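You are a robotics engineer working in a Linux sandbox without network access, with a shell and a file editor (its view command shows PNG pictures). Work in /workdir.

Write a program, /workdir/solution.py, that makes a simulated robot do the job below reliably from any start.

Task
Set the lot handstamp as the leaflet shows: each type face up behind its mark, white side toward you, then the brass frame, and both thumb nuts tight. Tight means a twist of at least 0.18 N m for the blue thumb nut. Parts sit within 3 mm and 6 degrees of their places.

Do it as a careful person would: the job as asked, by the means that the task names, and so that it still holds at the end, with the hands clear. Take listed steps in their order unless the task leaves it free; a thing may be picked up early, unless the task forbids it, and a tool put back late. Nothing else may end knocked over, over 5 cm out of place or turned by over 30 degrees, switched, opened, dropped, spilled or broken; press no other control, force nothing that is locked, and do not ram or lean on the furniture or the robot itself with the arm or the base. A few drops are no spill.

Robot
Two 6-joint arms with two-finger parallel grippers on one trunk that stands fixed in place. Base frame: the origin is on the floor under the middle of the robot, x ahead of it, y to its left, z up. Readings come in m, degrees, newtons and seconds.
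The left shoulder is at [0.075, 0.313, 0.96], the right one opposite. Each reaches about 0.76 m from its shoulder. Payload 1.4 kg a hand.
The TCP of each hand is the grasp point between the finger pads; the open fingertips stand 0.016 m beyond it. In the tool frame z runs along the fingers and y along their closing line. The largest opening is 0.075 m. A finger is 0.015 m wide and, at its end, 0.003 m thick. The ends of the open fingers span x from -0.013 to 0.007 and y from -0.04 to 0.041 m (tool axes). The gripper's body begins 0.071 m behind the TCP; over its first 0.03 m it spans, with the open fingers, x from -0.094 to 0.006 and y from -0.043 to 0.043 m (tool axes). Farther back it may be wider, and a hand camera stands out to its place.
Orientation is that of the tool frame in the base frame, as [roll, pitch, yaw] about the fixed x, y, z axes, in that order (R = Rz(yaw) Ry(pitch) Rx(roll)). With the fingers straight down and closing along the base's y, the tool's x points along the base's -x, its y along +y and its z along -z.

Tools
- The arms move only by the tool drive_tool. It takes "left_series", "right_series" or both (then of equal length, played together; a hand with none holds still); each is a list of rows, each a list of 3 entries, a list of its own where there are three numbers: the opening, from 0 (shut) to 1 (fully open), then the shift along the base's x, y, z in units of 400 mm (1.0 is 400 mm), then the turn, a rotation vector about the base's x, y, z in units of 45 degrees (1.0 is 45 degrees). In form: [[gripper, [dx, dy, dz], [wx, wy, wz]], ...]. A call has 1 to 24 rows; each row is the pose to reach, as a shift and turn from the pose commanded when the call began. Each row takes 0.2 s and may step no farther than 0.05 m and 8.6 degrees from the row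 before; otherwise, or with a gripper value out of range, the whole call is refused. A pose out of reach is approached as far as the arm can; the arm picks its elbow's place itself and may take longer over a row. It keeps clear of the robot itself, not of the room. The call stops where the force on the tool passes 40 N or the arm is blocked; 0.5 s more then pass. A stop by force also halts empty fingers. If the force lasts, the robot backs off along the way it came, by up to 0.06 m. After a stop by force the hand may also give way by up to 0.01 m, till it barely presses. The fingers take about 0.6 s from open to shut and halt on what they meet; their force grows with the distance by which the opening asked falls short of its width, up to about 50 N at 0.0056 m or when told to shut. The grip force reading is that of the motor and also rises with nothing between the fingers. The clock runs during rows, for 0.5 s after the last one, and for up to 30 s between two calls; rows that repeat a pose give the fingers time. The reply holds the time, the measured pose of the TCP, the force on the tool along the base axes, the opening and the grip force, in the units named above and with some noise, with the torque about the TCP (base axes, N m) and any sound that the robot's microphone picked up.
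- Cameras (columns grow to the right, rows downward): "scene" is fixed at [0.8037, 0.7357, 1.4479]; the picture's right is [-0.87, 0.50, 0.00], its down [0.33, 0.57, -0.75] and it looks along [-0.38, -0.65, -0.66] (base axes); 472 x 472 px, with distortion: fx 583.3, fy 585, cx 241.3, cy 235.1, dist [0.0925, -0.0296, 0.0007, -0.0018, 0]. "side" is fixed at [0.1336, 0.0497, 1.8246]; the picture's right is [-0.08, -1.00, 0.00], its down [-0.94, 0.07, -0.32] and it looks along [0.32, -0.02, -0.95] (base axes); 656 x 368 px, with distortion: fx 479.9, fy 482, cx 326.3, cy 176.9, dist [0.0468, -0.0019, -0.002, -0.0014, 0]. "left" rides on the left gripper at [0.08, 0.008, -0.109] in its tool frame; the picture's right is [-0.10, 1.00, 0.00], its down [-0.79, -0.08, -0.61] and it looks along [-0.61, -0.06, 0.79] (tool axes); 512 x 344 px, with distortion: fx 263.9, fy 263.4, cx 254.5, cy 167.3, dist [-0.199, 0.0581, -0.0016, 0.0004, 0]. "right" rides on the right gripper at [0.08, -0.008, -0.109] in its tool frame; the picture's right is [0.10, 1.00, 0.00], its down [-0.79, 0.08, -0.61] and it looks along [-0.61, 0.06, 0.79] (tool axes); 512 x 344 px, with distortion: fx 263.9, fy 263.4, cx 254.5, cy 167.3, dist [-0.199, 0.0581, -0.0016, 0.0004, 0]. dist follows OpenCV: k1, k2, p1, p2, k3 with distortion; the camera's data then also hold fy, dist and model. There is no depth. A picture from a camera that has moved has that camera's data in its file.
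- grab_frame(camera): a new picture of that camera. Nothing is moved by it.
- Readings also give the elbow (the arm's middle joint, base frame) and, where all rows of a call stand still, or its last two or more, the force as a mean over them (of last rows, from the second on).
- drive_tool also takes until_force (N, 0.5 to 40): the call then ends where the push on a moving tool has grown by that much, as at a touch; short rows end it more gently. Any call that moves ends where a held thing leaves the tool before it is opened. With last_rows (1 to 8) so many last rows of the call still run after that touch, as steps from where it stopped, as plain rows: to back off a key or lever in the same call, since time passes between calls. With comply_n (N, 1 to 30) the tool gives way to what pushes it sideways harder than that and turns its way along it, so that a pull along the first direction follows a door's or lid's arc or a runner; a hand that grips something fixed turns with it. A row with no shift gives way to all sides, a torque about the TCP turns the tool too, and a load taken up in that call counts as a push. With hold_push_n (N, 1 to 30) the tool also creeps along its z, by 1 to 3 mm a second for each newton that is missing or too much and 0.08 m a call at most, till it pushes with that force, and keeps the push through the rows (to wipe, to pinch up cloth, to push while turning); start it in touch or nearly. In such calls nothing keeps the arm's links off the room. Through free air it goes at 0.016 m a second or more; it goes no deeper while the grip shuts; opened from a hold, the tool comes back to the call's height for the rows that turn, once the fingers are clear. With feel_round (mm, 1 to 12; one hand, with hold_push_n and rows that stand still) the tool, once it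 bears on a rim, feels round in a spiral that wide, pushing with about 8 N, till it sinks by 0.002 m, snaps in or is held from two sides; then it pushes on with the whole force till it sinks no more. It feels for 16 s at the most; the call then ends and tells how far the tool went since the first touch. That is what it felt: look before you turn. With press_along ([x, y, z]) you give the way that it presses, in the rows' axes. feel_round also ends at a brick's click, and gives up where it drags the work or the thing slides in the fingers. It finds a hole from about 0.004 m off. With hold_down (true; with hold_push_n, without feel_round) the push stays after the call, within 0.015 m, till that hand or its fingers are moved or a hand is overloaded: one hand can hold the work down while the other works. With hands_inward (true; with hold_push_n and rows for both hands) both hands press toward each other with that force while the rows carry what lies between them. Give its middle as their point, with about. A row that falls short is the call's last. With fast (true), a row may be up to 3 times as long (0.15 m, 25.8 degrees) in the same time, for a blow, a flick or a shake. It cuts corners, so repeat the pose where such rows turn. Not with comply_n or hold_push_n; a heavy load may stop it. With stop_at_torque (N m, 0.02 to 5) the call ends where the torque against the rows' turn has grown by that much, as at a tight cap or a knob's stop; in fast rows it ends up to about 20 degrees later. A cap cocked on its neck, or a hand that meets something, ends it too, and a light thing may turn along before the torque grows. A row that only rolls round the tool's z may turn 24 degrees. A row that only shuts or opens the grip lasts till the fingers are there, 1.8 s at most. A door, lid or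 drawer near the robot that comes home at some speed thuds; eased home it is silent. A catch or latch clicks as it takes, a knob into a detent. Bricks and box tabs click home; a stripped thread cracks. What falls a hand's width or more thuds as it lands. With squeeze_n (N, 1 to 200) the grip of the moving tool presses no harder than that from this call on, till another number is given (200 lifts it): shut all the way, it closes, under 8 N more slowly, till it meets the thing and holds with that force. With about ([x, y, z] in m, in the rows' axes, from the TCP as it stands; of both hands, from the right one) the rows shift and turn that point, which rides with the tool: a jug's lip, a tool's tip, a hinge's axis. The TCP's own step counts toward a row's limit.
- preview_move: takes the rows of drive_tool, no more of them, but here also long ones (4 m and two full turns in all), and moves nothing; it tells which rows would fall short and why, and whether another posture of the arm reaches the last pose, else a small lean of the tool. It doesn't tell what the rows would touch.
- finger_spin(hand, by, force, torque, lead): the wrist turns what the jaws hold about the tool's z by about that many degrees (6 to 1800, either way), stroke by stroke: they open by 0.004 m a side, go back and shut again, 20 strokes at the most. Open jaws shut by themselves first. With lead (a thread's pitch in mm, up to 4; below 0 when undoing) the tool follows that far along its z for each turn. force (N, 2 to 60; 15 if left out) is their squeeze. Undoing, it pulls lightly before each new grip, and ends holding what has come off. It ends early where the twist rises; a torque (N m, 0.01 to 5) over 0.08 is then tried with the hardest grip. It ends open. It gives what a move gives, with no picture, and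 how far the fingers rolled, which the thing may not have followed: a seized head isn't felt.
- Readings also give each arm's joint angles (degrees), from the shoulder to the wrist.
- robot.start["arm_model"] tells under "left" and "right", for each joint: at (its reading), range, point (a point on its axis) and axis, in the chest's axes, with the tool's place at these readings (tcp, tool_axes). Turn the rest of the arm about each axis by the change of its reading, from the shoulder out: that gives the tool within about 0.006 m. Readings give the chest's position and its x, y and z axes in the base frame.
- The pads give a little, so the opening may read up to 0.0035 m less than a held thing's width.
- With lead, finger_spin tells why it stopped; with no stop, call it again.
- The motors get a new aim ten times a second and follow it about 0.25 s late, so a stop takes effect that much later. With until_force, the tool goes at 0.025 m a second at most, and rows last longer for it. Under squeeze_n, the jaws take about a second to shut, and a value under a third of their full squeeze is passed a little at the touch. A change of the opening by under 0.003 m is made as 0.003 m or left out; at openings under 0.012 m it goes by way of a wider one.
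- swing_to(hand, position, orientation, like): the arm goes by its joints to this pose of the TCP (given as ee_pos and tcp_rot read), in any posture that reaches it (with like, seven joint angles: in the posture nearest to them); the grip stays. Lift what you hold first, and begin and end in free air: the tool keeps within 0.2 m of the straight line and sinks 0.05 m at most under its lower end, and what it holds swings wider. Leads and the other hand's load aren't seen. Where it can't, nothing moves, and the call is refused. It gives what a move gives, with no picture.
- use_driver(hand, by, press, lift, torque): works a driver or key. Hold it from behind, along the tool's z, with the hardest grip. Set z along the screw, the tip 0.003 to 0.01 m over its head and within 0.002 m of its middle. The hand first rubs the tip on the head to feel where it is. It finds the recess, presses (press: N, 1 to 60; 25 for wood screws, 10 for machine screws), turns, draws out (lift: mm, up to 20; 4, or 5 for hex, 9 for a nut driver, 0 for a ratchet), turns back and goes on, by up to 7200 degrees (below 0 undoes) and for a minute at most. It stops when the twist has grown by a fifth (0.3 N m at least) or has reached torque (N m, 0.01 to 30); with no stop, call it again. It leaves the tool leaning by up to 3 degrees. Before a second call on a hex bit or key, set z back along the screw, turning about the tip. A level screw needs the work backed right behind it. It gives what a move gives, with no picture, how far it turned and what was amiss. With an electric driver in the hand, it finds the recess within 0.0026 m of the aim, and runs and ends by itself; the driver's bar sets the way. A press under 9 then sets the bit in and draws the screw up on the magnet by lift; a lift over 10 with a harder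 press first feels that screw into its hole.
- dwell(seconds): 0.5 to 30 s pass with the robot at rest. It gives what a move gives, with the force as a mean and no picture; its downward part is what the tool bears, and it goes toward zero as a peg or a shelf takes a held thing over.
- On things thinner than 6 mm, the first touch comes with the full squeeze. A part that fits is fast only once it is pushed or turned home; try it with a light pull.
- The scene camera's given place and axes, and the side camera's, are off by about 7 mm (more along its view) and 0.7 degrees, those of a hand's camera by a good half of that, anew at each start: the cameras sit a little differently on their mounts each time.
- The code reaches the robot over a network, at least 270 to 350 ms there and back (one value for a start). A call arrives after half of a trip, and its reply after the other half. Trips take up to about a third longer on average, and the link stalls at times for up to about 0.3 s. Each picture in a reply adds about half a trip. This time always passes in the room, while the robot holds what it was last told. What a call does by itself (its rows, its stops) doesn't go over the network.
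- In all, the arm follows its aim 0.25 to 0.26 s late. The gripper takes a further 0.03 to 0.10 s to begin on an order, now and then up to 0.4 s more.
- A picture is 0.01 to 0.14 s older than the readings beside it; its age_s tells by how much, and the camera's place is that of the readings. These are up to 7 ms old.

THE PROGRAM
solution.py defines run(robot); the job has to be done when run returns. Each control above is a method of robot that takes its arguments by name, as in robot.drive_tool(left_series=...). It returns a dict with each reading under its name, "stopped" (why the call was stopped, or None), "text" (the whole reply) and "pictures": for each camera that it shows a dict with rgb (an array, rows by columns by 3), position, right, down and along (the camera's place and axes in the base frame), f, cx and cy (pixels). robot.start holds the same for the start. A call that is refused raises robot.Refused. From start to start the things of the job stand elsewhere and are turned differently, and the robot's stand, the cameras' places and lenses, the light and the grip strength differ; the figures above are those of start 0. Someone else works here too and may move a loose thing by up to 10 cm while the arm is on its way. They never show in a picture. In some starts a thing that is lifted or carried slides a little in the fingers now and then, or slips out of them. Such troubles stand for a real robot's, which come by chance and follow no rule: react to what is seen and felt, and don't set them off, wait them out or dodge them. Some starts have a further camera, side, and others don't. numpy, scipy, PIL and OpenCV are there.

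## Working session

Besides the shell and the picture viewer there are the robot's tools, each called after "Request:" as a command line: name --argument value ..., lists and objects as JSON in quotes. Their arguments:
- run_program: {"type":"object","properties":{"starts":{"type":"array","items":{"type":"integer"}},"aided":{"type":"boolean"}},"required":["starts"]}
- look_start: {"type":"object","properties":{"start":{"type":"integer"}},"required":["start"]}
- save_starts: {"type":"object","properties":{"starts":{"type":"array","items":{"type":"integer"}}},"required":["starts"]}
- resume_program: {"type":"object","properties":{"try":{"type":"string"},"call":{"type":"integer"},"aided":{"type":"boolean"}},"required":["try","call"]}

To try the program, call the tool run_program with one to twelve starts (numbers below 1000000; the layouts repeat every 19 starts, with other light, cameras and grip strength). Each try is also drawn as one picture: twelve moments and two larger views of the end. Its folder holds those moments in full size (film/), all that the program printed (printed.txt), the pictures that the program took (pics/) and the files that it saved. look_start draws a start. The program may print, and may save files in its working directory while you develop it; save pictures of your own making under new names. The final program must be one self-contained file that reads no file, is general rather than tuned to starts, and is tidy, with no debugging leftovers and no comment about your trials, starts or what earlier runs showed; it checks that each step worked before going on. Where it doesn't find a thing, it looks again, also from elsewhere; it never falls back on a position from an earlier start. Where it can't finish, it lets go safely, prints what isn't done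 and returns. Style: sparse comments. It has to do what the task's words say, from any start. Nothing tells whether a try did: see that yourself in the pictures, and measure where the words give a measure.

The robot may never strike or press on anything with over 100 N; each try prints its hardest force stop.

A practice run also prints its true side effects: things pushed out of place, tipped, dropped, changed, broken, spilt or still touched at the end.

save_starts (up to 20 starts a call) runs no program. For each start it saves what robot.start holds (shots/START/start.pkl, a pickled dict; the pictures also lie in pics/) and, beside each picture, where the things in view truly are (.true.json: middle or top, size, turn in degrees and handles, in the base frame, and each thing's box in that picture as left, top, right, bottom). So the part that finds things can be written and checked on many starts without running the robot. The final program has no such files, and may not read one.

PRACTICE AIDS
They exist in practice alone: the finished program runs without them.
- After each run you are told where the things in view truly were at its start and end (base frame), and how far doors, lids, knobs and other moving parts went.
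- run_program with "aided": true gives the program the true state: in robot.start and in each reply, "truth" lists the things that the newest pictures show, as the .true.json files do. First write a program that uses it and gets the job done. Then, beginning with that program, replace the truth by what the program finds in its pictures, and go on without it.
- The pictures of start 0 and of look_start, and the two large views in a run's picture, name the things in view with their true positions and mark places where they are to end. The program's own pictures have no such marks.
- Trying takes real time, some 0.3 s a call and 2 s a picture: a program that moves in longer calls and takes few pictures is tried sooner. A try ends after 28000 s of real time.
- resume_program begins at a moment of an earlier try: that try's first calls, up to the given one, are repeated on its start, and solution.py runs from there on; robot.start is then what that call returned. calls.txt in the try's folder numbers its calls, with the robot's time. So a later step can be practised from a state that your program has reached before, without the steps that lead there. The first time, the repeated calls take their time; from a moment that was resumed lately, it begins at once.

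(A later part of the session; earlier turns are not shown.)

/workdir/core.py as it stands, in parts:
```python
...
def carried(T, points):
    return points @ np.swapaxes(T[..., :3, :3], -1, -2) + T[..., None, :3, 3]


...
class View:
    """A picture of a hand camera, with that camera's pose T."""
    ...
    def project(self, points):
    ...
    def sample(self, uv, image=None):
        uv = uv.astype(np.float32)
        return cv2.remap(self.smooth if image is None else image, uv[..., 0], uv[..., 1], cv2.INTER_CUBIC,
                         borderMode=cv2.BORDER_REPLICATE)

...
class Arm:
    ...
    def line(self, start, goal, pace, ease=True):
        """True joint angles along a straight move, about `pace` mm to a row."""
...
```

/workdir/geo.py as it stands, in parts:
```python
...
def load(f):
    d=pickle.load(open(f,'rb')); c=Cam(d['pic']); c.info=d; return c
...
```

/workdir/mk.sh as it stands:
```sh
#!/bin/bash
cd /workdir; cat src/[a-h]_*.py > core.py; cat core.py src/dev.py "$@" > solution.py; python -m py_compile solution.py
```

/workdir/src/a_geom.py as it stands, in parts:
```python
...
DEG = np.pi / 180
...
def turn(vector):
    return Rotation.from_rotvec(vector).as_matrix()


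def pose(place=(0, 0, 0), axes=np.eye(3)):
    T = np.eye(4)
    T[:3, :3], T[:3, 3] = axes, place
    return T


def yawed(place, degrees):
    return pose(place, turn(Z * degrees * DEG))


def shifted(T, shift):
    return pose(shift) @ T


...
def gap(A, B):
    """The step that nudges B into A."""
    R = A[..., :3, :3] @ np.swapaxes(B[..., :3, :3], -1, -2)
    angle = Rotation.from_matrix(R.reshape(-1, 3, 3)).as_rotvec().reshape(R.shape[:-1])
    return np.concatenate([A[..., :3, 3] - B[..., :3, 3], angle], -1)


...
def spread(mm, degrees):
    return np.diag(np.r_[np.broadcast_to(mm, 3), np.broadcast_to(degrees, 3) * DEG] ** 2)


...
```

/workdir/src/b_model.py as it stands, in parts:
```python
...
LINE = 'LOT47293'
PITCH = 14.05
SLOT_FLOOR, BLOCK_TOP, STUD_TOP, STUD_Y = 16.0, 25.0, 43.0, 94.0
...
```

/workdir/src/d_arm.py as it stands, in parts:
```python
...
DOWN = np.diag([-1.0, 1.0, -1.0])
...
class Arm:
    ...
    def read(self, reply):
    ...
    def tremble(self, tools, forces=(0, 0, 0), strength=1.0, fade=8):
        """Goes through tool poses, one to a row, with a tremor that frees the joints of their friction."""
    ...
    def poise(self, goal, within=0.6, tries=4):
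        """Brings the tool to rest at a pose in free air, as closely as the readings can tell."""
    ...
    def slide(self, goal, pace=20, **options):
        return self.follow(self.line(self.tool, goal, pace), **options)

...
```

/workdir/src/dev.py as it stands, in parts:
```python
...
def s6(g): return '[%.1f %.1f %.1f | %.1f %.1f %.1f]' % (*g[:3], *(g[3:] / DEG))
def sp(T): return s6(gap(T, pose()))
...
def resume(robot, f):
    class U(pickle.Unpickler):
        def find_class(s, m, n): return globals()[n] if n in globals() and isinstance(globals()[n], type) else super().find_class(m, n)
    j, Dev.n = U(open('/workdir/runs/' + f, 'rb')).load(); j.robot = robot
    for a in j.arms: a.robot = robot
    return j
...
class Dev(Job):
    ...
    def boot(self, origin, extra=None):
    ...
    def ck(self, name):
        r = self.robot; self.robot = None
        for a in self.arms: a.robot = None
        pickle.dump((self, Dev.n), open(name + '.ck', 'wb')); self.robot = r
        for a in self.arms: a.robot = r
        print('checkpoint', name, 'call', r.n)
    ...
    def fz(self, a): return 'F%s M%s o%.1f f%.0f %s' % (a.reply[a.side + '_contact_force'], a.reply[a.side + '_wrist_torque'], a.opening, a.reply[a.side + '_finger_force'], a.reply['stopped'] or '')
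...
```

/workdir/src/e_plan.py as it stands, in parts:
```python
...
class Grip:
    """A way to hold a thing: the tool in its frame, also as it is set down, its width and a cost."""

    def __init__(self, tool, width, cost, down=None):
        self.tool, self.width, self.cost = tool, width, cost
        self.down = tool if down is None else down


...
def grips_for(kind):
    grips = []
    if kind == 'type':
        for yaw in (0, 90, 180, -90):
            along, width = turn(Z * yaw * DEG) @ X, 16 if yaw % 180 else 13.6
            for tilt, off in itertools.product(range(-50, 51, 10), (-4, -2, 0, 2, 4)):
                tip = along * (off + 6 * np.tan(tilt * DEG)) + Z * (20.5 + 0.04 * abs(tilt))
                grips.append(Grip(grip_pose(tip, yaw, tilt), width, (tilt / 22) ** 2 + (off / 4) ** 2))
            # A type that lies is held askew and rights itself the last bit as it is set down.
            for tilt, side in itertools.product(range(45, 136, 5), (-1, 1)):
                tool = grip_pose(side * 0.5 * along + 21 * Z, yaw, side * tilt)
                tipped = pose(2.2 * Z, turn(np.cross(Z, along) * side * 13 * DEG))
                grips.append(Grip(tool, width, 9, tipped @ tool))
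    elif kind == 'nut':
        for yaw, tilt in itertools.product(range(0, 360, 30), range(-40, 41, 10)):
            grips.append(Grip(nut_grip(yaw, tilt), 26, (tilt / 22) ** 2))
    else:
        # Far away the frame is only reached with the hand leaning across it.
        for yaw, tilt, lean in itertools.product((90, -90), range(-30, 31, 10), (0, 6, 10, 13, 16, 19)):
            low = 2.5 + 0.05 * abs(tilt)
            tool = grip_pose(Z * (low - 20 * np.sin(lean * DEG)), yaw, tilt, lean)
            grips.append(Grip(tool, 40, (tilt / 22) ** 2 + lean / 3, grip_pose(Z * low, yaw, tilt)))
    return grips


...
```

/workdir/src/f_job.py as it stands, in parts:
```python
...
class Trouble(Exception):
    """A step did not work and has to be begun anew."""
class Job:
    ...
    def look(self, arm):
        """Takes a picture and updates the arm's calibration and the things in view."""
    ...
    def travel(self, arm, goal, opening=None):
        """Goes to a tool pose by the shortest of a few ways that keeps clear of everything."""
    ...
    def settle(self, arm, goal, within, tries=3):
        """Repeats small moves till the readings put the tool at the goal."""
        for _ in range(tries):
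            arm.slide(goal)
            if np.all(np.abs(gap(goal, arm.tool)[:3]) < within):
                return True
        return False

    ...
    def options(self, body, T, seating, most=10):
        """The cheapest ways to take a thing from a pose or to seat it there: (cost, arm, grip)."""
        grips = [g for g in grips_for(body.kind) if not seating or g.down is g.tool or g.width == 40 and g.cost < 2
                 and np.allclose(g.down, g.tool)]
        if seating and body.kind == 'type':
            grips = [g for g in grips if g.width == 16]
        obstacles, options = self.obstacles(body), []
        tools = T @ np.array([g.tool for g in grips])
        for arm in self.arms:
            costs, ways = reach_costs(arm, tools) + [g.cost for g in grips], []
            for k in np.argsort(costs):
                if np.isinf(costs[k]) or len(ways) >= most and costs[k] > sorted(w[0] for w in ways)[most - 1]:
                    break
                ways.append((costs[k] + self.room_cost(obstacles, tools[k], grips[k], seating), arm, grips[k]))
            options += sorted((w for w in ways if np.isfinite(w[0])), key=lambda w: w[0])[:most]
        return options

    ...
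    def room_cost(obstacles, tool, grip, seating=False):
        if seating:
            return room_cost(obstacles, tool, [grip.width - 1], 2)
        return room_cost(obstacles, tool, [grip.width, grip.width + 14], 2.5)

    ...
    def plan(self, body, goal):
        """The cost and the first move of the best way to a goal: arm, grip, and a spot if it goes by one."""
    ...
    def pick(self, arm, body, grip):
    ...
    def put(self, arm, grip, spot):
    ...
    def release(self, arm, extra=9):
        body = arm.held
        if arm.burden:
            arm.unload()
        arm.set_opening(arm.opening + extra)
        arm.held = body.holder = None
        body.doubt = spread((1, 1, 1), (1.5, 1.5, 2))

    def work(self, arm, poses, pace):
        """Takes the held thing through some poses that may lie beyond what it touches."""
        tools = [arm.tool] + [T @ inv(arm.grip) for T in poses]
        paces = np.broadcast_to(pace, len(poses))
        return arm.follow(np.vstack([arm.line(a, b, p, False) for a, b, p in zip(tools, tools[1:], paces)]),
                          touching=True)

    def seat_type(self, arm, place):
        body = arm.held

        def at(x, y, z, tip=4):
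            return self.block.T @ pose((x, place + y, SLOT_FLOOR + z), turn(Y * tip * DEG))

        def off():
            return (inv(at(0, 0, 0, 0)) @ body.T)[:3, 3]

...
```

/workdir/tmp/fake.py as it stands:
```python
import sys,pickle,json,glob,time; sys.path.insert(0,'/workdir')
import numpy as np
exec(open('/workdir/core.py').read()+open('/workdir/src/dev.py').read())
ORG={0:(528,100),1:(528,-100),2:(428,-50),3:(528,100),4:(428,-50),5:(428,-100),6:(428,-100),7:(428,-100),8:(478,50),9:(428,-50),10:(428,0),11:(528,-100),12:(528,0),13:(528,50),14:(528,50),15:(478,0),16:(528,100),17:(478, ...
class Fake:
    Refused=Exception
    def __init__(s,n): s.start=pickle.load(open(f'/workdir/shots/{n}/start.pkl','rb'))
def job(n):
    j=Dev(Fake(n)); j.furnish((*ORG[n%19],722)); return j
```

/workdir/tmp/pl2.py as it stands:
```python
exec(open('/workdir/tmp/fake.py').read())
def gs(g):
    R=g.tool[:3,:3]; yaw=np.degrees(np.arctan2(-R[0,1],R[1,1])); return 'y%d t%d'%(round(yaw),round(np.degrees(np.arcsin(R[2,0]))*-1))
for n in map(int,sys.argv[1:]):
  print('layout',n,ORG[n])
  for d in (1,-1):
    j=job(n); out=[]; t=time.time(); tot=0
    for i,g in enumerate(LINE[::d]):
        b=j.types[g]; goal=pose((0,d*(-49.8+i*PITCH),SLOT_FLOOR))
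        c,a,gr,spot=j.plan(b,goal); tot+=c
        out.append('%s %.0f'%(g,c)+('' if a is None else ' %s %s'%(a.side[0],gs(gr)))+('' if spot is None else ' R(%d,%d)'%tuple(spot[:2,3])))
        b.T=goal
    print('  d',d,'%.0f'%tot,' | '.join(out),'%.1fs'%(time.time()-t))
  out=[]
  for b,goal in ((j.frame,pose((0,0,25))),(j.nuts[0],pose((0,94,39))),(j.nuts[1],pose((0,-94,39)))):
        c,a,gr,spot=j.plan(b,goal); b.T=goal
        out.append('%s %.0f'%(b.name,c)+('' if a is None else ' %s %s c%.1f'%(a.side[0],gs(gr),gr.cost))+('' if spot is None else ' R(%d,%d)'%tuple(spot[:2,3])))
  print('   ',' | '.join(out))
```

```bash
cd /workdir && python - <<'EOF'
s=open('src/e_plan.py').read()
s=s.replace('''    def __init__(self, tool, width, cost, down=None):
        self.tool, self.width, self.cost = tool, width, cost
        self.down = tool if down is None else down
''','''    def __init__(self, tool, width, cost, seats=True, down=None):
        self.tool, self.width, self.cost, self.seats = tool, width, cost, seats
        self.down = tool if down is None else down
        self.opening = width + (10 if width > 30 else 14)
''')
s=s.replace("width, (tilt / 22) ** 2 + (off / 4) ** 2))","width, (tilt / 22) ** 2 + (off / 4) ** 2, width == 16))")
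s=s.replace("Grip(tool, width, 9, tipped @ tool)","Grip(tool, width, 9, False, tipped @ tool)")
s=s.replace("(0, 6, 10, 13, 16, 19)","(0, 7, 10, 13, 16, 18, 20)")
s=s.replace("Z * (low - 20 * np.sin(lean * DEG))","Z * (low - 0.22 * lean)")
s=s.replace("lean / 3, grip_pose","lean / 3, lean == 0, grip_pose")
open('src/e_plan.py','w').write(s)
s=open('src/f_job.py').read()
s=s.replace('''        grips = [g for g in grips_for(body.kind) if not seating or g.down is g.tool or g.width == 40 and g.cost < 2
                 and np.allclose(g.down, g.tool)]
        if seating and body.kind == 'type':
            grips = [g for g in grips if g.width == 16]
''','''        grips = [g for g in grips_for(body.kind) if g.seats or not seating]
''')
s=s.replace("grip.width + 14","grip.opening")
a=s.index('    def seat_type')
s=s[:a]+'''    def seat_type(self, arm, goal, side):
        """Sets the held type down along its neighbour, which stands toward -side."""
        body, place = arm.held, inv(self.block.T) @ goal

        def at(x, y, z, tip=4):
            return self.block.T @ place @ pose((x, side * y, z), turn(Y * tip * DEG))

        def off():
            return (inv(at(0, 0, 0, 0)) @ body.T)[:3, 3] * (1, side, 1)

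        self.travel(arm, at(-2, 5, 44) @ inv(arm.grip))
        self.look(arm)
        for attempt in range(5):
            self.settle(arm, at(-2, 4, 17) @ inv(arm.grip), 1.5, 2)
            self.look(arm)
            press = 2 + attempt
            self.work(arm, [at(-2.5, -0.5 - attempt, 14), at(-2.5, -0.5 - attempt, 6), at(6 + attempt, -0.5 - attempt, 5),
                            at(2, -1, -press)], (3, 3, 2, 3))
            print('   in', off(), self.fz(arm))
            if off()[2] < 6.5:
                self.work(arm, [at(1, -1, -press, 0), at(0, -5, -press - 1, 0)], (4, 2))
                self.look(arm)
                if abs(off()[2]) < 2.5 and abs(off()[1]) < 2.5:
                    break
        else:
            raise Trouble('the %s would not go into the slot' % body.name)
        self.release(arm)
        body.T = at(0, np.clip(off()[1], -0.5, 1), 0, 0)
        body.doubt = spread((0.2, 0.7, 0.1), 0.4)
        body.seated = True
        arm.slide(shifted(arm.tool, Z * 40))
        self.look(arm)

    def fetch(self, body, goal):
        """Gets a thing into a hand that can seat it at its goal."""
        for _ in range(4):
            cost, arm, grip, spot = self.plan(body, goal)
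            if arm is None:
                break
            print(body.name, arm.side, '%.1f' % cost, sp(grip.tool @ inv(pose(axes=DOWN))), spot is not None and sp(spot))
            self.pick(arm, body, grip)
            if spot is None:
                return arm
            self.put(arm, grip, spot)
        raise Trouble('no way to take the ' + body.name)
'''
open('src/f_job.py','w').write(s)
EOF
cat > src/x7.py <<'EOF'
CFG = {(428, 0): ({'nut 0': yawed((20, -176, 0), 29)}, -1), (528, 0): (None, 1)}
def main(robot):
    org = ORG
    j = Dev(robot); j.quiet = True; j.boot((*org, 722), CFG[org][0]); d = CFG[org][1]
    for i, g in enumerate(LINE[::d]):
        b = j.types[g]; goal = j.block.T @ pose((0, d * (-49.8 + i * PITCH), SLOT_FLOOR))
        a = j.fetch(b, goal); j.seat_type(a, goal, d); print(' left at', s6(gap(b.T, goal)), j.found.get(b))
    j.quiet = False
    for g in LINE: print(g, sp(inv(j.block.T) @ j.types[g].T))
    j.ck('types')
    b = j.frame; goal = j.block.T @ pose((0, 0, BLOCK_TOP)); a = j.fetch(b, goal)
    at = lambda x, y, z: shifted(goal, (x, y, z)) @ inv(a.grip)
    j.travel(a, at(0, 0, 50)); j.look(a)
    for k in range(2):
        print('poise', s6(a.poise(at(0, 0, 35)))); j.look(a); print('hover', s6(gap(b.T, goal)), j.fz(a), a.sag / DEG)
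    j.ck('hover')
EOF
echo "ORG=(428,0)" > tmp/org.py; ./mk.sh tmp/org.py src/x7.py; python tmp/pl2.py 0 | tail -1
```

```text
    brass frame 18 r y-90 t-10 c6.2 R(-125,-120) | nut 0 4 l y-30 t40 c3.3 | nut 1 2 r y0 t30 c1.9
```

Request:
run_program --starts '[10]'

```text
start 10: the program ran to its end; ended at 377 s after 227 calls; force stops 0; side effects: ls frame is still touched; picture: runs/025_start10/film.png
truly, at the start (base frame, m): figure nine type middle [0.383, 0.305, 0.74], turned -90.0 degrees; figure two type middle [0.383, 0.217, 0.74], turned -90.0 degrees; letter l type middle [0.383, 0.173, 0.74], turned -90.0 degrees; figure three type middle [0.445, 0.261, 0.74], turned -90.0 degrees; figure seven type middle [0.445, 0.217, 0.74], turned -90.0 degrees; figure four type middle [0.445, 0.173, 0.74], turned -90.0 degrees; letter t type middle [0.383, -0.261, 0.74], turned -90.0 degrees; letter o type middle [0.383, -0.305, 0.74], turned -90.0 degrees; brass clamp frame middle [0.543, -0.213, 0.738], turned -90.0 degrees; blue thumb nut middle [0.448, -0.176, 0.728], turned 29.0 degrees; blue thumb nut middle [0.453, -0.265, 0.728], turned -90.0 degrees; letter f type middle [0.383, -0.173, 0.74], turned -90.0 degrees; stamp leaflet middle [0.56, 0.118, 0.867], turned -90.0 degrees; letter e type middle [0.383, 0.261, 0.74], turned -90.0 degrees; figure one type middle [0.383, -0.217, 0.74], turned -90.0 degrees; figure five type middle [0.445, 0.305, 0.74], turned -90.0 degrees
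truly, at the end (base frame, m): figure nine type middle [0.429, 0.036, 0.756], turned -90.0 degrees; figure two type middle [0.429, 0.022, 0.756], turned -90.0 degrees; letter l type middle [0.429, -0.047, 0.756], turned -90.0 degrees; figure three type middle [0.429, 0.05, 0.756], turned -90.0 degrees; figure seven type middle [0.429, 0.009, 0.756], turned -90.0 degrees; figure four type middle [0.429, -0.005, 0.756], turned -90.0 degrees; letter t type middle [0.429, -0.019, 0.756], turned -90.0 degrees; letter o type middle [0.428, -0.033, 0.756], turned -90.0 degrees; brass clamp frame middle [0.428, -0.002, 0.785], turned -90.0 degrees; blue thumb nut middle [0.448, -0.176, 0.728], turned 29.0 degrees; blue thumb nut middle [0.453, -0.265, 0.728], turned -90.0 degrees; handstamp block middle [0.428, 0.0, 0.744], turned -90.0 degrees; stamp board middle [0.494, 0.0, 0.722], turned -90.0 degrees; stamp leaflet middle [0.56, 0.118, 0.867], turned -90.0 degrees; letter f type middle [0.383, -0.173, 0.74], turned -90.0 degrees; figure one type middle [0.383, -0.217, 0.74], turned -90.0 degrees
truly, parts that move: packing carton right flap turns from -90 (shut) to 60 (open) degrees: 5 at the start, 5 to 5 on the way, 5 at the end; packing carton front flap turns from -90 (shut) to 60 (open) degrees: 6 at the start, 6 to 6 on the way, 6 at the end; packing carton left flap turns from -90 (shut) to 60 (open) degrees: 7 at the start, 7 to 7 on the way, 7 at the end
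t [0.0 0.5 0.0 | 0.0 0.1 -0.0] (np.int64(29), np.float64(0.6686727795981781))
type T right 3.6 [-0.0 -8.5 35.6 | 23.5 -23.5 87.8] False
   in [-0.2 -2.4 -0.4] F[0.1, -0.9, 2.5] M[-0.03, -0.02, -0.02] o15.6 f16 
 left at [0.1 0.0 0.0 | 0.1 0.2 -0.1] (np.int64(51), np.float64(0.6994938409946476))
type O right 4.3 [-0.0 -8.5 35.6 | 23.5 -23.5 87.8] False
   in [-0.8 -1.6  7.1] F[1.0, -1.7, 7.5] M[-0.03, 0.12, 0.01] o15.6 f16 
   in [-0.5 -1.5  0.7] F[0.5, -0.8, 5.7] M[-0.05, -0.01, 0.03] o15.6 f16 
 left at [0.1 0.9 0.0 | -0.2 0.1 0.0] (np.int64(60), np.float64(0.6737339928904611))
type L left 0.5 [0.0 -0.3 36.7 | -7.9 -7.9 -89.8] False
   in [5.  3.1 8.4] F[1.7, -1.9, 2.7] M[0.01, -0.02, 0.02] o15.3 f18 
   in [2.3 3.8 9.4] F[2.9, -3.1, 3.4] M[0.04, -0.03, -0.02] o15.3 f16 
   in [-0.7  0.3  0.5] F[1.7, -1.0, 2.6] M[0.05, 0.02, -0.02] o15.3 f16 
 left at [0.1 1.3 0.0 | -0.1 0.1 -0.0] (np.int64(52), np.float64(0.5565403615565243))
L [0.1 -47.2 16.0 | -0.1 0.1 -0.1]
O [-0.1 -33.3 15.9 | 0.1 0.0 -0.0]
T [0.0 -19.5 15.9 | -0.1 0.3 0.0]
4 [0.0 -5.7 15.9 | 0.0 0.2 -0.2]
7 [0.0 8.6 15.9 | -0.1 0.1 -0.8]
2 [-0.0 22.3 15.8 | -0.0 0.4 0.3]
9 [-0.2 36.1 15.7 | 0.4 0.1 -0.0]
3 [0.1 51.2 15.8 | 1.7 0.2 -0.2]
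checkpoint types call 205
brass frame right 0.0 [0.0 0.0 18.5 | 0.0 0.0 90.0] False
  k076 r t342 0.70 [-0.5 1.8 -0.3 | -0.1 -0.2 0.1] block:91/22 frame:63/187 
  k077 r t344 0.72 [-0.8 2.9 0.1 | 0.1 0.0 0.3] block:25/5 frame:77/258 
  k078 r t350 0.78 [0.2 -0.3 -0.3 | 0.1 -0.0 0.0] block:66/11 frame:68/230 held [115.2 -212.1 11.6 | 0.6 0.0 0.1]
  k079 r t352 0.80 [0.2 0.1 -1.9 | 0.0 -0.0 -0.0] block:81/22 frame:71/181 held [114.4 -211.5 55.0 | 1.1 -0.0 0.1]
  k080 r t356 0.75 [0.8 0.1 1.6 | 0.2 -0.0 0.2] block:90/21 2:100/11 T:93/20 O:56/23 4:44/10 7:93/20 frame:66/207 held [1.2 0.2 80.6 | 0.5 -0.5 0.2]
poise [-0.1 0.2 0.9 | 0.1 0.1 -0.0]
  k081 r t363 0.75 [0.9 -1.4 0.1 | -0.0 0.0 -0.0] L:88/18 2:100/4 9:0/4 T:100/7 O:61/26 4:100/5 7:100/8 3:61/34 frame:67/187 held [0.6 -1.0 59.4 | -1.0 -0.3 0.3]
hover [1.2 -1.0 34.3 | -1.0 -0.3 0.1] F[-0.7, -1.0, -4.2] M[0.02, 0.01, 0.03] o39.8 f54  [-0.   0.3 -0.5  0.3 -0.   0.1]
poise [0.9 0.7 1.3 | 0.3 -0.3 0.1]
  k082 r t376 0.59 [0.8 -0.8 0.2 | 0.0 0.0 0.1] block:66/12 L:62/18 2:100/4 9:64/6 T:22/7 O:47/24 4:100/2 7:100/3 3:27/18 frame:71/204 held [-0.8 -1.2 59.0 | -0.5 0.3 0.1]
hover [-0.3 -1.2 33.8 | -0.6 0.3 -0.0] F[-1.8, -2.7, -4.5] M[0.06, -0.03, 0.04] o39.8 f54  [-0.1  0.1 -0.4  0.  -0.   0.1]
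checkpoint hover call 227
```

View /workdir/runs/025_start10/film.png

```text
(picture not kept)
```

```bash
cd /workdir && head -32 runs/025_start10/printed.txt; ls runs/025_start10/film runs/025_start10/pics | head -30; python - <<'EOF'
import sys; sys.path.insert(0,'/workdir')
from core import *
import pickle
ims=[]
for k in (6,7,80,81):
    d=pickle.load(open('runs/025_start10/k%03d.pkl'%k,'rb')); v=View(d['pic'],d['T']); B=d['after']['block']
    y,x=np.meshgrid(np.arange(70,-70,-0.1),np.arange(5,-26,-0.1))
    P=carried(B,np.stack([x,y,np.full_like(x,25)],-1))
    im=np.clip(v.sample(v.project(P)),0,255).astype(np.uint8)[:,:,::-1].copy()
    for i in range(8):
        c=int((70-(i-3.5)*14.2)*10); cv2.line(im,(c,285),(c,310),(0,0,255),1)
    for yy in (-56.8,56.8):
        c=int((70-yy)*10); cv2.line(im,(c,0),(c,60),(0,255,0),1)
    ims.append(im)
cv2.imwrite('tmp/m1.png',np.vstack(ims[:2]))
EOF
```

```text
mount 0.71 [2.5 -2.5 -2.8 | 0.2 -0.1 0.2]
mount 0.62 [1.6 -1.3 5.0 | 0.3 -0.1 0.3]
marks 86
type 3 left 0.0 [0.0 0.0 36.5 | 0.0 0.0 -90.0] False
   in [ 2.3 -0.7  9.7] F[1.5, -1.6, 3.9] M[0.01, -0.02, 0.01] o15.6 f17 
   in [1.6 0.1 3.7] F[0.4, -0.4, 0.7] M[0.0, 0.02, 0.01] o15.6 f16 
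 left at [-0.4 0.5 0.0 | 0.1 0.3 0.1] (np.int64(51), np.float64(0.5506615680283491))
type 9 left 0.2 [0.0 -2.0 36.5 | 0.0 0.0 -90.0] False
   in [0.8 1.9 2.2] F[0.6, -0.8, 1.9] M[0.0, -0.04, -0.01] o15.3 f16 
 left at [-0.0 0.4 -0.0 | 0.0 -0.0 0.0] (np.int64(42), np.float64(0.28046268526033885))
type 2 left 0.2 [0.0 -2.0 36.5 | 0.0 0.0 -90.0] False
   in [0.9 1.3 2.5] F[1.3, -1.8, 3.1] M[0.01, 0.03, 0.01] o15.3 f16 
 left at [0.1 0.5 -0.0 | -0.0 0.2 -0.0] (np.int64(33), np.float64(0.4899068128087206))
type 7 left 0.2 [0.0 -2.0 36.5 | 0.0 0.0 -90.0] False
   in [-0.3  1.5  2.3] F[1.3, -2.6, 0.3] M[0.04, -0.02, -0.03] o15.3 f16 
 left at [0.1 0.7 0.0 | -0.1 0.1 0.0] (np.int64(28), np.float64(0.5712836790838809))
type 4 left 0.3 [0.0 -2.0 36.5 | 0.0 0.0 -90.0] False
   in [0.5 1.  1.5] F[2.5, -1.4, 0.7] M[0.04, 0.04, -0.01] o15.3 f16 
 left at [0.0 0.5 0.0 | 0.0 0.1 -0.0] (np.int64(29), np.float64(0.6686727795981781))
type T right 3.6 [-0.0 -8.5 35.6 | 23.5 -23.5 87.8] False
   in [-0.2 -2.4 -0.4] F[0.1, -0.9, 2.5] M[-0.03, -0.02, -0.02] o15.6 f16 
 left at [0.1 0.0 0.0 | 0.1 0.2 -0.1] (np.int64(51), np.float64(0.6994938409946476))
type O right 4.3 [-0.0 -8.5 35.6 | 23.5 -23.5 87.8] False
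   in [-0.8 -1.6  7.1] F[1.0, -1.7, 7.5] M[-0.03, 0.12, 0.01] o15.6 f16 
   in [-0.5 -1.5  0.7] F[0.5, -0.8, 5.7] M[-0.05, -0.01, 0.03] o15.6 f16 
 left at [0.1 0.9 0.0 | -0.2 0.1 0.0] (np.int64(60), np.float64(0.6737339928904611))
type L left 0.5 [0.0 -0.3 36.7 | -7.9 -7.9 -89.8] False
   in [5.  3.1 8.4] F[1.7, -1.9, 2.7] M[0.01, -0.02, 0.02] o15.3 f18 
   in [2.3 3.8 9.4] F[2.9, -3.1, 3.4] M[0.04, -0.03, -0.02] o15.3 f16 
   in [-0.7  0.3  0.5] F[1.7, -1.0, 2.6] M[0.05, 0.02, -0.02] o15.3 f16 
 left at [0.1 1.3 0.0 | -0.1 0.1 -0.0] (np.int64(52), np.float64(0.5565403615565243))
L [0.1 -47.2 16.0 | -0.1 0.1 -0.1]
runs/025_start10/film:
00_0s.png
01_21s.png
02_50s.png
03_71s.png
04_90s.png
05_116s.png
06_143s.png
07_181s.png
08_216s.png
09_257s.png
10_324s.png
11_377s.png

runs/025_start10/pics:
000_left.json
000_left.png
000_right.json
000_right.png
000_scene.json
000_scene.png
000_side.json
000_side.png
004_left.json
004_left.png
006_left.json
006_left.png
007_left.json
007_left.png
010_left.json
```

View /workdir/tmp/m1.png

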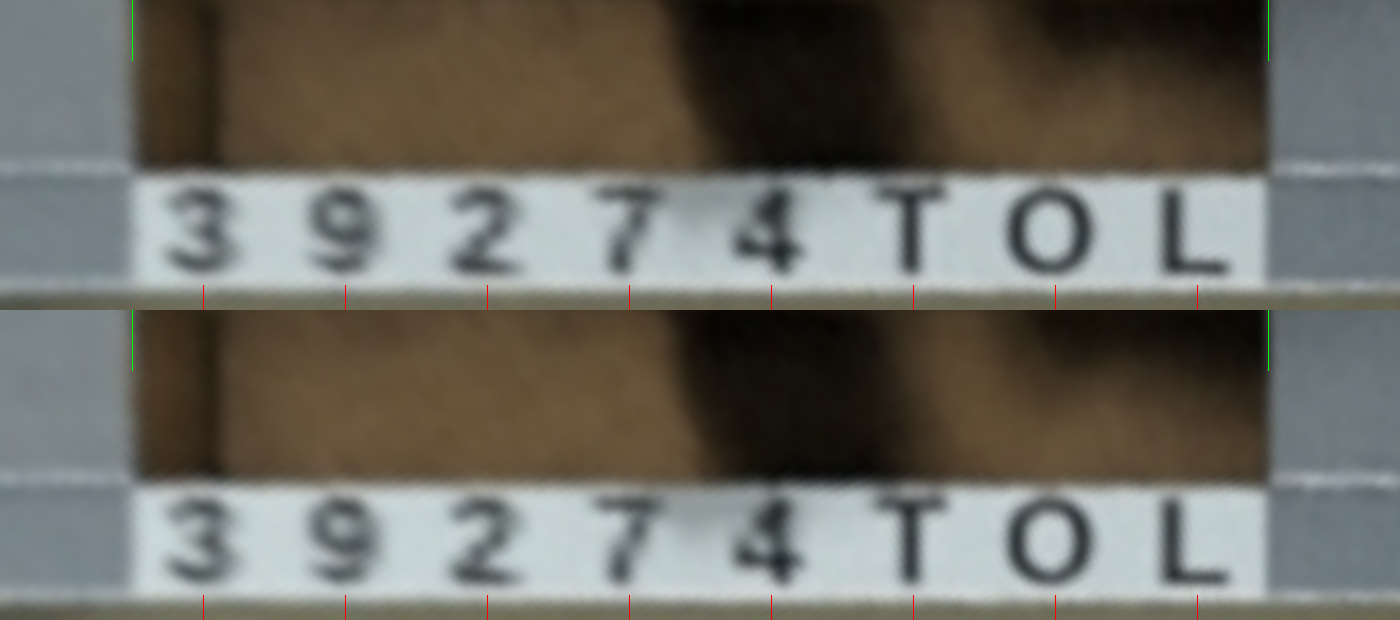

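```bash
cd /workdir && cat > src/x8.py <<'EOF'
def main(robot):
    j = resume(robot, '025_start10/hover.ck'); a = j.arms[1]; b = j.frame; goal = j.block.T @ pose((0, 0, BLOCK_TOP))
    at = lambda x, y, z: shifted(goal, (x, y, z)) @ inv(a.grip)
    g = lambda: s6(gap(b.T, goal))
    for n in range(6):
        j.quiet = False
        a.poise(at(0, 1.5, 32)); j.look(a); print('hover', g()); j.quiet = True
        a.tremble([at(0, 1.5, z) for z in np.linspace(29, 20, 10)], strength=0.8, fade=5); print(' 1', g(), j.fz(a))
        if gap(b.T, goal)[2] > 22.5:
            a.tremble([at(0, 1.5, 20)] * 8, np.linspace(0, -2, 8)[:, None] * Z, strength=0.8, fade=5); print(' 1b', g(), j.fz(a))
        j.look(a); print('   seen', g())
        if gap(b.T, goal)[2] < 22.5:
            a.tremble([at(0, 0, z) for z in np.linspace(21, 12, 10)], strength=0.8, fade=5); print(' 2', g(), j.fz(a))
            if gap(b.T, goal)[2] > 16:
                a.tremble([at(0, 0, 12)] * 8, np.linspace(0, -2, 8)[:, None] * Z, strength=0.8, fade=5); print(' 2b', g(), j.fz(a))
            if gap(b.T, goal)[2] < 16:
                a.tremble([at(0, 0, z) for z in np.linspace(12, -1, 10)], strength=0.8, fade=5); print(' 3', g(), j.fz(a))
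            j.look(a); print('   seen', g()); j.ck('down%d' % n)
        a.tremble([at(0, 0.5, z) for z in np.linspace(gap(b.T, goal)[2], 34, 14)], strength=0.7, fade=4); print('up', g())
EOF
./mk.sh src/x8.py
```

```text
(no output)
```

Request:
resume_program --try "025_start10" --call 227

```text
start 10: the program ran to its end; ended at 562 s after 64 calls; force stops 0; side effects: ls frame is still touched; picture: runs/026_start10/film.png
truly, at the start (base frame, m): figure nine type middle [0.383, 0.305, 0.74], turned -90.0 degrees; figure two type middle [0.383, 0.217, 0.74], turned -90.0 degrees; letter l type middle [0.383, 0.173, 0.74], turned -90.0 degrees; figure three type middle [0.445, 0.261, 0.74], turned -90.0 degrees; figure seven type middle [0.445, 0.217, 0.74], turned -90.0 degrees; figure four type middle [0.445, 0.173, 0.74], turned -90.0 degrees; letter t type middle [0.383, -0.261, 0.74], turned -90.0 degrees; letter o type middle [0.383, -0.305, 0.74], turned -90.0 degrees; brass clamp frame middle [0.543, -0.213, 0.738], turned -90.0 degrees; blue thumb nut middle [0.448, -0.176, 0.728], turned 29.0 degrees; blue thumb nut middle [0.453, -0.265, 0.728], turned -90.0 degrees; letter f type middle [0.383, -0.173, 0.74], turned -90.0 degrees; stamp leaflet middle [0.56, 0.118, 0.867], turned -90.0 degrees; letter e type middle [0.383, 0.261, 0.74], turned -90.0 degrees; figure one type middle [0.383, -0.217, 0.74], turned -90.0 degrees; figure five type middle [0.445, 0.305, 0.74], turned -90.0 degrees
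truly, at the end (base frame, m): figure nine type middle [0.428, 0.033, 0.756], turned -90.0 degrees; figure two type middle [0.428, 0.019, 0.756], turned -90.0 degrees; letter l type middle [0.428, -0.05, 0.756], turned -90.0 degrees; figure three type middle [0.428, 0.047, 0.756], turned -90.0 degrees; figure seven type middle [0.428, 0.006, 0.756], turned -90.0 degrees; figure four type middle [0.428, -0.008, 0.756], turned -90.0 degrees; letter t type middle [0.428, -0.022, 0.756], turned -90.0 degrees; letter o type middle [0.428, -0.036, 0.756], turned -90.0 degrees; brass clamp frame middle [0.427, -0.003, 0.782], turned -90.0 degrees; blue thumb nut middle [0.448, -0.176, 0.728], turned 29.0 degrees; blue thumb nut middle [0.453, -0.265, 0.728], turned -90.0 degrees; handstamp block middle [0.428, 0.0, 0.744], turned -90.0 degrees; stamp board middle [0.494, 0.0, 0.722], turned -90.0 degrees; stamp leaflet middle [0.56, 0.118, 0.867], turned -90.0 degrees; letter f type middle [0.383, -0.173, 0.74], turned -90.0 degrees; figure one type middle [0.383, -0.217, 0.74], turned -90.0 degrees
truly, parts that move: packing carton right flap turns from -90 (shut) to 60 (open) degrees: 5 at the start, 5 to 5 on the way, 5 at the end; packing carton front flap turns from -90 (shut) to 60 (open) degrees: 6 at the start, 6 to 6 on the way, 6 at the end; packing carton left flap turns from -90 (shut) to 60 (open) degrees: 7 at the start, 7 to 7 on the way, 7 at the end
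f54 
 3 [-0.2 1.2 4.5 | -0.1 -0.2 -0.1] F[-1.6, -1.6, -4.2] M[0.05, -0.03, -0.01] o39.8 f54 
   seen [0.7 1.1 4.7 | -0.1 -0.3 -0.1]
checkpoint down1 call 24
up [-1.9 0.0 31.6 | -0.2 0.4 0.1]
  k089 r t462 0.70 [0.2 0.1 0.7 | 0.1 -0.0 0.1] block:100/7 L:15/18 2:24/4 9:58/5 T:100/16 O:51/28 4:58/3 7:100/7 3:50/25 frame:61/176 held [0.1 1.7 55.6 | 0.0 0.1 0.1]
hover [0.6 1.7 30.5 | 0.0 0.1 -0.1]
 1 [1.4 2.8 25.3 | 0.1 -0.4 -0.0] F[-2.8, -1.4, -4.4] M[0.02, 0.03, 0.02] o39.8 f54 
 1b [1.2 3.0 23.4 | 0.2 -0.3 0.1] F[0.3, -0.4, -1.3] M[0.02, 0.06, 0.01] o39.8 f54 
   seen [2.0 3.2 23.6 | 0.2 -0.4 -0.0]
up [-0.7 -0.1 32.4 | -0.3 0.3 0.1]
  k091 r t485 0.61 [-0.0 0.8 1.0 | 0.1 -0.1 0.1] L:32/16 2:100/3 9:78/5 T:100/5 O:33/29 4:100/9 7:100/3 3:20/17 frame:72/198 held [-0.7 1.4 57.7 | 0.5 0.3 0.4]
hover [-0.1 1.4 32.5 | 0.5 0.3 0.2]
 1 [2.2 3.9 25.6 | 0.5 -0.7 0.1] F[0.3, 0.0, -3.0] M[0.05, 0.05, 0.0] o39.8 f54 
 1b [1.6 3.4 25.1 | 0.3 -0.5 -0.0] F[-2.5, -1.9, -2.4] M[0.08, 0.0, 0.03] o39.8 f54 
   seen [2.6 3.2 25.3 | 0.4 -0.8 -0.1]
up [0.2 0.7 32.7 | 0.0 -0.1 -0.1]
  k093 r t511 0.72 [-0.2 0.2 -0.1 | 0.0 0.1 0.1] L:51/18 2:100/4 9:74/5 T:86/21 O:42/29 4:100/3 7:100/9 3:61/27 frame:66/172 held [0.9 1.4 56.8 | -0.1 -0.0 0.1]
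hover [1.4 1.5 31.7 | -0.1 -0.0 -0.1]
 1 [-0.5 1.0 23.8 | 0.0 -0.1 -0.3] F[-1.3, -0.5, -4.3] M[0.04, -0.02, -0.02] o39.8 f54 
 1b [-1.9 1.2 18.4 | -0.1 0.4 -0.1] F[-1.3, -1.4, -3.4] M[-0.03, 0.0, 0.0] o39.8 f54 
   seen [-1.0 2.5 17.5 | -0.2 0.4 -0.2]
 2 [0.6 1.3 16.9 | 0.2 -0.2 0.0] F[0.1, 1.4, -3.5] M[-0.01, 0.02, -0.02] o39.8 f54 
 2b [-0.4 1.8 11.1 | 0.4 0.1 0.0] F[-2.4, -1.2, -3.4] M[0.04, 0.01, 0.0] o39.8 f53 
 3 [0.5 1.9 3.7 | 0.5 -0.3 0.0] F[1.3, 0.9, -5.6] M[-0.01, 0.01, 0.03] o39.8 f54 
   seen [-0.0 1.8 3.0 | 0.5 -0.1 0.0]
checkpoint down4 call 54
up [-2.2 -1.0 31.2 | -0.3 0.4 -0.1]
  k096 r t540 0.63 [0.3 0.7 1.1 | 0.2 -0.1 0.0] L:22/15 2:0/5 9:77/9 T:73/6 O:33/29 4:100/13 7:100/5 3:40/15 frame:69/199 held [-0.2 1.2 58.4 | 0.5 0.3 0.1]
hover [0.3 1.3 33.2 | 0.5 0.3 -0.0]
 1 [1.1 2.2 24.2 | 0.1 -0.3 -0.1] F[-0.4, 0.3, -4.0] M[0.0, 0.0, 0.0] o39.8 f54 
 1b [-1.3 2.2 17.2 | 0.1 0.2 -0.1] F[-0.3, 0.9, -4.8] M[0.02, -0.02, 0.0] o39.8 f54 
   seen [-0.5 2.9 15.9 | -0.4 0.2 -0.3]
 2 [0.7 1.7 14.9 | 0.4 -0.4 0.1] F[-1.0, -1.5, -4.4] M[-0.02, -0.02, 0.0] o39.8 f54 
 3 [0.5 2.6 4.6 | 0.6 -0.5 0.0] F[-2.0, -1.1, -3.8] M[0.05, 0.04, 0.02] o39.8 f54 
   seen [0.3 2.6 4.5 | 0.6 -0.4 0.0]
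checkpoint down5 call 63
up [-0.3 0.3 30.3 | -0.1 0.0 -0.1]
```

```bash
cd /workdir && cut -c1-200 runs/026_start10/printed.txt
```

```text
  k083 r t388 0.69 [-0.5 -0.2 0.1 | -0.0 0.1 -0.1] block:100/7 L:78/19 2:100/5 9:53/7 T:100/3 O:34/33 4:100/6 7:100/3 3:49/26 frame:68/211 held [-0.3 1.4 56.0 | 0.3 0.1 -0.0]
hover [0.2 1.4 30.9 | 0.3 0.0 -0.2]
 1 [-1.1 1.6 22.8 | -0.2 0.0 0.0] F[-2.6, -2.5, -3.9] M[-0.02, -0.02, -0.04] o39.8 f54 
 1b [-0.6 3.4 18.3 | 0.1 -0.0 0.1] F[1.4, 0.9, -3.9] M[0.05, -0.03, -0.01] o39.8 f54 
   seen [0.1 2.5 17.5 | 0.0 -0.0 -0.3]
 2 [0.1 1.3 16.7 | 0.2 -0.1 0.1] F[-1.1, -0.6, -3.4] M[0.0, 0.0, 0.0] o39.8 f54 
 2b [-0.9 0.8 11.0 | 0.2 -0.0 -0.2] F[-0.5, -1.1, -4.2] M[0.01, -0.01, -0.03] o39.8 f54 
 3 [-0.4 0.1 3.1 | -0.0 -0.0 -0.2] F[-2.5, -1.5, -5.5] M[0.03, -0.04, -0.02] o39.8 f54 
   seen [-0.4 0.5 2.9 | 0.1 -0.1 -0.3]
checkpoint down0 call 12
up [-2.4 -0.8 30.8 | -0.6 0.5 -0.3]
  k086 r t427 0.62 [-0.3 0.3 -0.8 | -0.0 0.1 0.1] block:68/38 L:8/18 2:100/5 9:47/6 T:43/16 O:18/25 4:100/1 7:100/1 3:25/13 frame:76/225 held [-1.8 1.8 55.2 | 0.1 0.0 0.3]
hover [-1.3 1.9 30.1 | 0.1 0.0 0.2]
 1 [0.6 2.5 27.5 | 0.0 -0.2 -0.0] F[-2.2, -1.9, -4.4] M[0.01, -0.03, 0.07] o39.8 f54 
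 1b [0.2 2.5 19.3 | 0.1 0.1 0.1] F[1.3, 2.0, -4.3] M[-0.03, -0.02, 0.02] o39.8 f54 
   seen [0.5 2.9 19.1 | 0.5 0.2 -0.2]
 2 [-0.3 -0.3 14.0 | -0.1 -0.1 -0.2] F[-1.0, -0.9, -4.3] M[-0.01, -0.02, -0.01] o39.8 f54 
 3 [-0.2 1.2 4.5 | -0.1 -0.2 -0.1] F[-1.6, -1.6, -4.2] M[0.05, -0.03, -0.01] o39.8 f54 
   seen [0.7 1.1 4.7 | -0.1 -0.3 -0.1]
checkpoint down1 call 24
up [-1.9 0.0 31.6 | -0.2 0.4 0.1]
  k089 r t462 0.70 [0.2 0.1 0.7 | 0.1 -0.0 0.1] block:100/7 L:15/18 2:24/4 9:58/5 T:100/16 O:51/28 4:58/3 7:100/7 3:50/25 frame:61/176 held [0.1 1.7 55.6 | 0.0 0.1 0.1]
hover [0.6 1.7 30.5 | 0.0 0.1 -0.1]
 1 [1.4 2.8 25.3 | 0.1 -0.4 -0.0] F[-2.8, -1.4, -4.4] M[0.02, 0.03, 0.02] o39.8 f54 
 1b [1.2 3.0 23.4 | 0.2 -0.3 0.1] F[0.3, -0.4, -1.3] M[0.02, 0.06, 0.01] o39.8 f54 
   seen [2.0 3.2 23.6 | 0.2 -0.4 -0.0]
up [-0.7 -0.1 32.4 | -0.3 0.3 0.1]
  k091 r t485 0.61 [-0.0 0.8 1.0 | 0.1 -0.1 0.1] L:32/16 2:100/3 9:78/5 T:100/5 O:33/29 4:100/9 7:100/3 3:20/17 frame:72/198 held [-0.7 1.4 57.7 | 0.5 0.3 0.4]
hover [-0.1 1.4 32.5 | 0.5 0.3 0.2]
 1 [2.2 3.9 25.6 | 0.5 -0.7 0.1] F[0.3, 0.0, -3.0] M[0.05, 0.05, 0.0] o39.8 f54 
 1b [1.6 3.4 25.1 | 0.3 -0.5 -0.0] F[-2.5, -1.9, -2.4] M[0.08, 0.0, 0.03] o39.8 f54 
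   seen [2.6 3.2 25.3 | 0.4 -0.8 -0.1]
up [0.2 0.7 32.7 | 0.0 -0.1 -0.1]
  k093 r t511 0.72 [-0.2 0.2 -0.1 | 0.0 0.1 0.1] L:51/18 2:100/4 9:74/5 T:86/21 O:42/29 4:100/3 7:100/9 3:61/27 frame:66/172 held [0.9 1.4 56.8 | -0.1 -0.0 0.1]
hover [1.4 1.5 31.7 | -0.1 -0.0 -0.1]
 1 [-0.5 1.0 23.8 | 0.0 -0.1 -0.3] F[-1.3, -0.5, -4.3] M[0.04, -0.02, -0.02] o39.8 f54 
 1b [-1.9 1.2 18.4 | -0.1 0.4 -0.1] F[-1.3, -1.4, -3.4] M[-0.03, 0.0, 0.0] o39.8 f54 
   seen [-1.0 2.5 17.5 | -0.2 0.4 -0.2]
 2 [0.6 1.3 16.9 | 0.2 -0.2 0.0] F[0.1, 1.4, -3.5] M[-0.01, 0.02, -0.02] o39.8 f54 
 2b [-0.4 1.8 11.1 | 0.4 0.1 0.0] F[-2.4, -1.2, -3.4] M[0.04, 0.01, 0.0] o39.8 f53 
 3 [0.5 1.9 3.7 | 0.5 -0.3 0.0] F[1.3, 0.9, -5.6] M[-0.01, 0.01, 0.03] o39.8 f54 
   seen [-0.0 1.8 3.0 | 0.5 -0.1 0.0]
checkpoint down4 call 54
up [-2.2 -1.0 31.2 | -0.3 0.4 -0.1]
  k096 r t540 0.63 [0.3 0.7 1.1 | 0.2 -0.1 0.0] L:22/15 2:0/5 9:77/9 T:73/6 O:33/29 4:100/13 7:100/5 3:40/15 frame:69/199 held [-0.2 1.2 58.4 | 0.5 0.3 0.1]
hover [0.3 1.3 33.2 | 0.5 0.3 -0.0]
 1 [1.1 2.2 24.2 | 0.1 -0.3 -0.1] F[-0.4, 0.3, -4.0] M[0.0, 0.0, 0.0] o39.8 f54 
 1b [-1.3 2.2 17.2 | 0.1 0.2 -0.1] F[-0.3, 0.9, -4.8] M[0.02, -0.02, 0.0] o39.8 f54 
   seen [-0.5 2.9 15.9 | -0.4 0.2 -0.3]
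 2 [0.7 1.7 14.9 | 0.4 -0.4 0.1] F[-1.0, -1.5, -4.4] M[-0.02, -0.02, 0.0] o39.8 f54 
 3 [0.5 2.6 4.6 | 0.6 -0.5 0.0] F[-2.0, -1.1, -3.8] M[0.05, 0.04, 0.02] o39.8 f54 
   seen [0.3 2.6 4.5 | 0.6 -0.4 0.0]
checkpoint down5 call 63
up [-0.3 0.3 30.3 | -0.1 0.0 -0.1]
```

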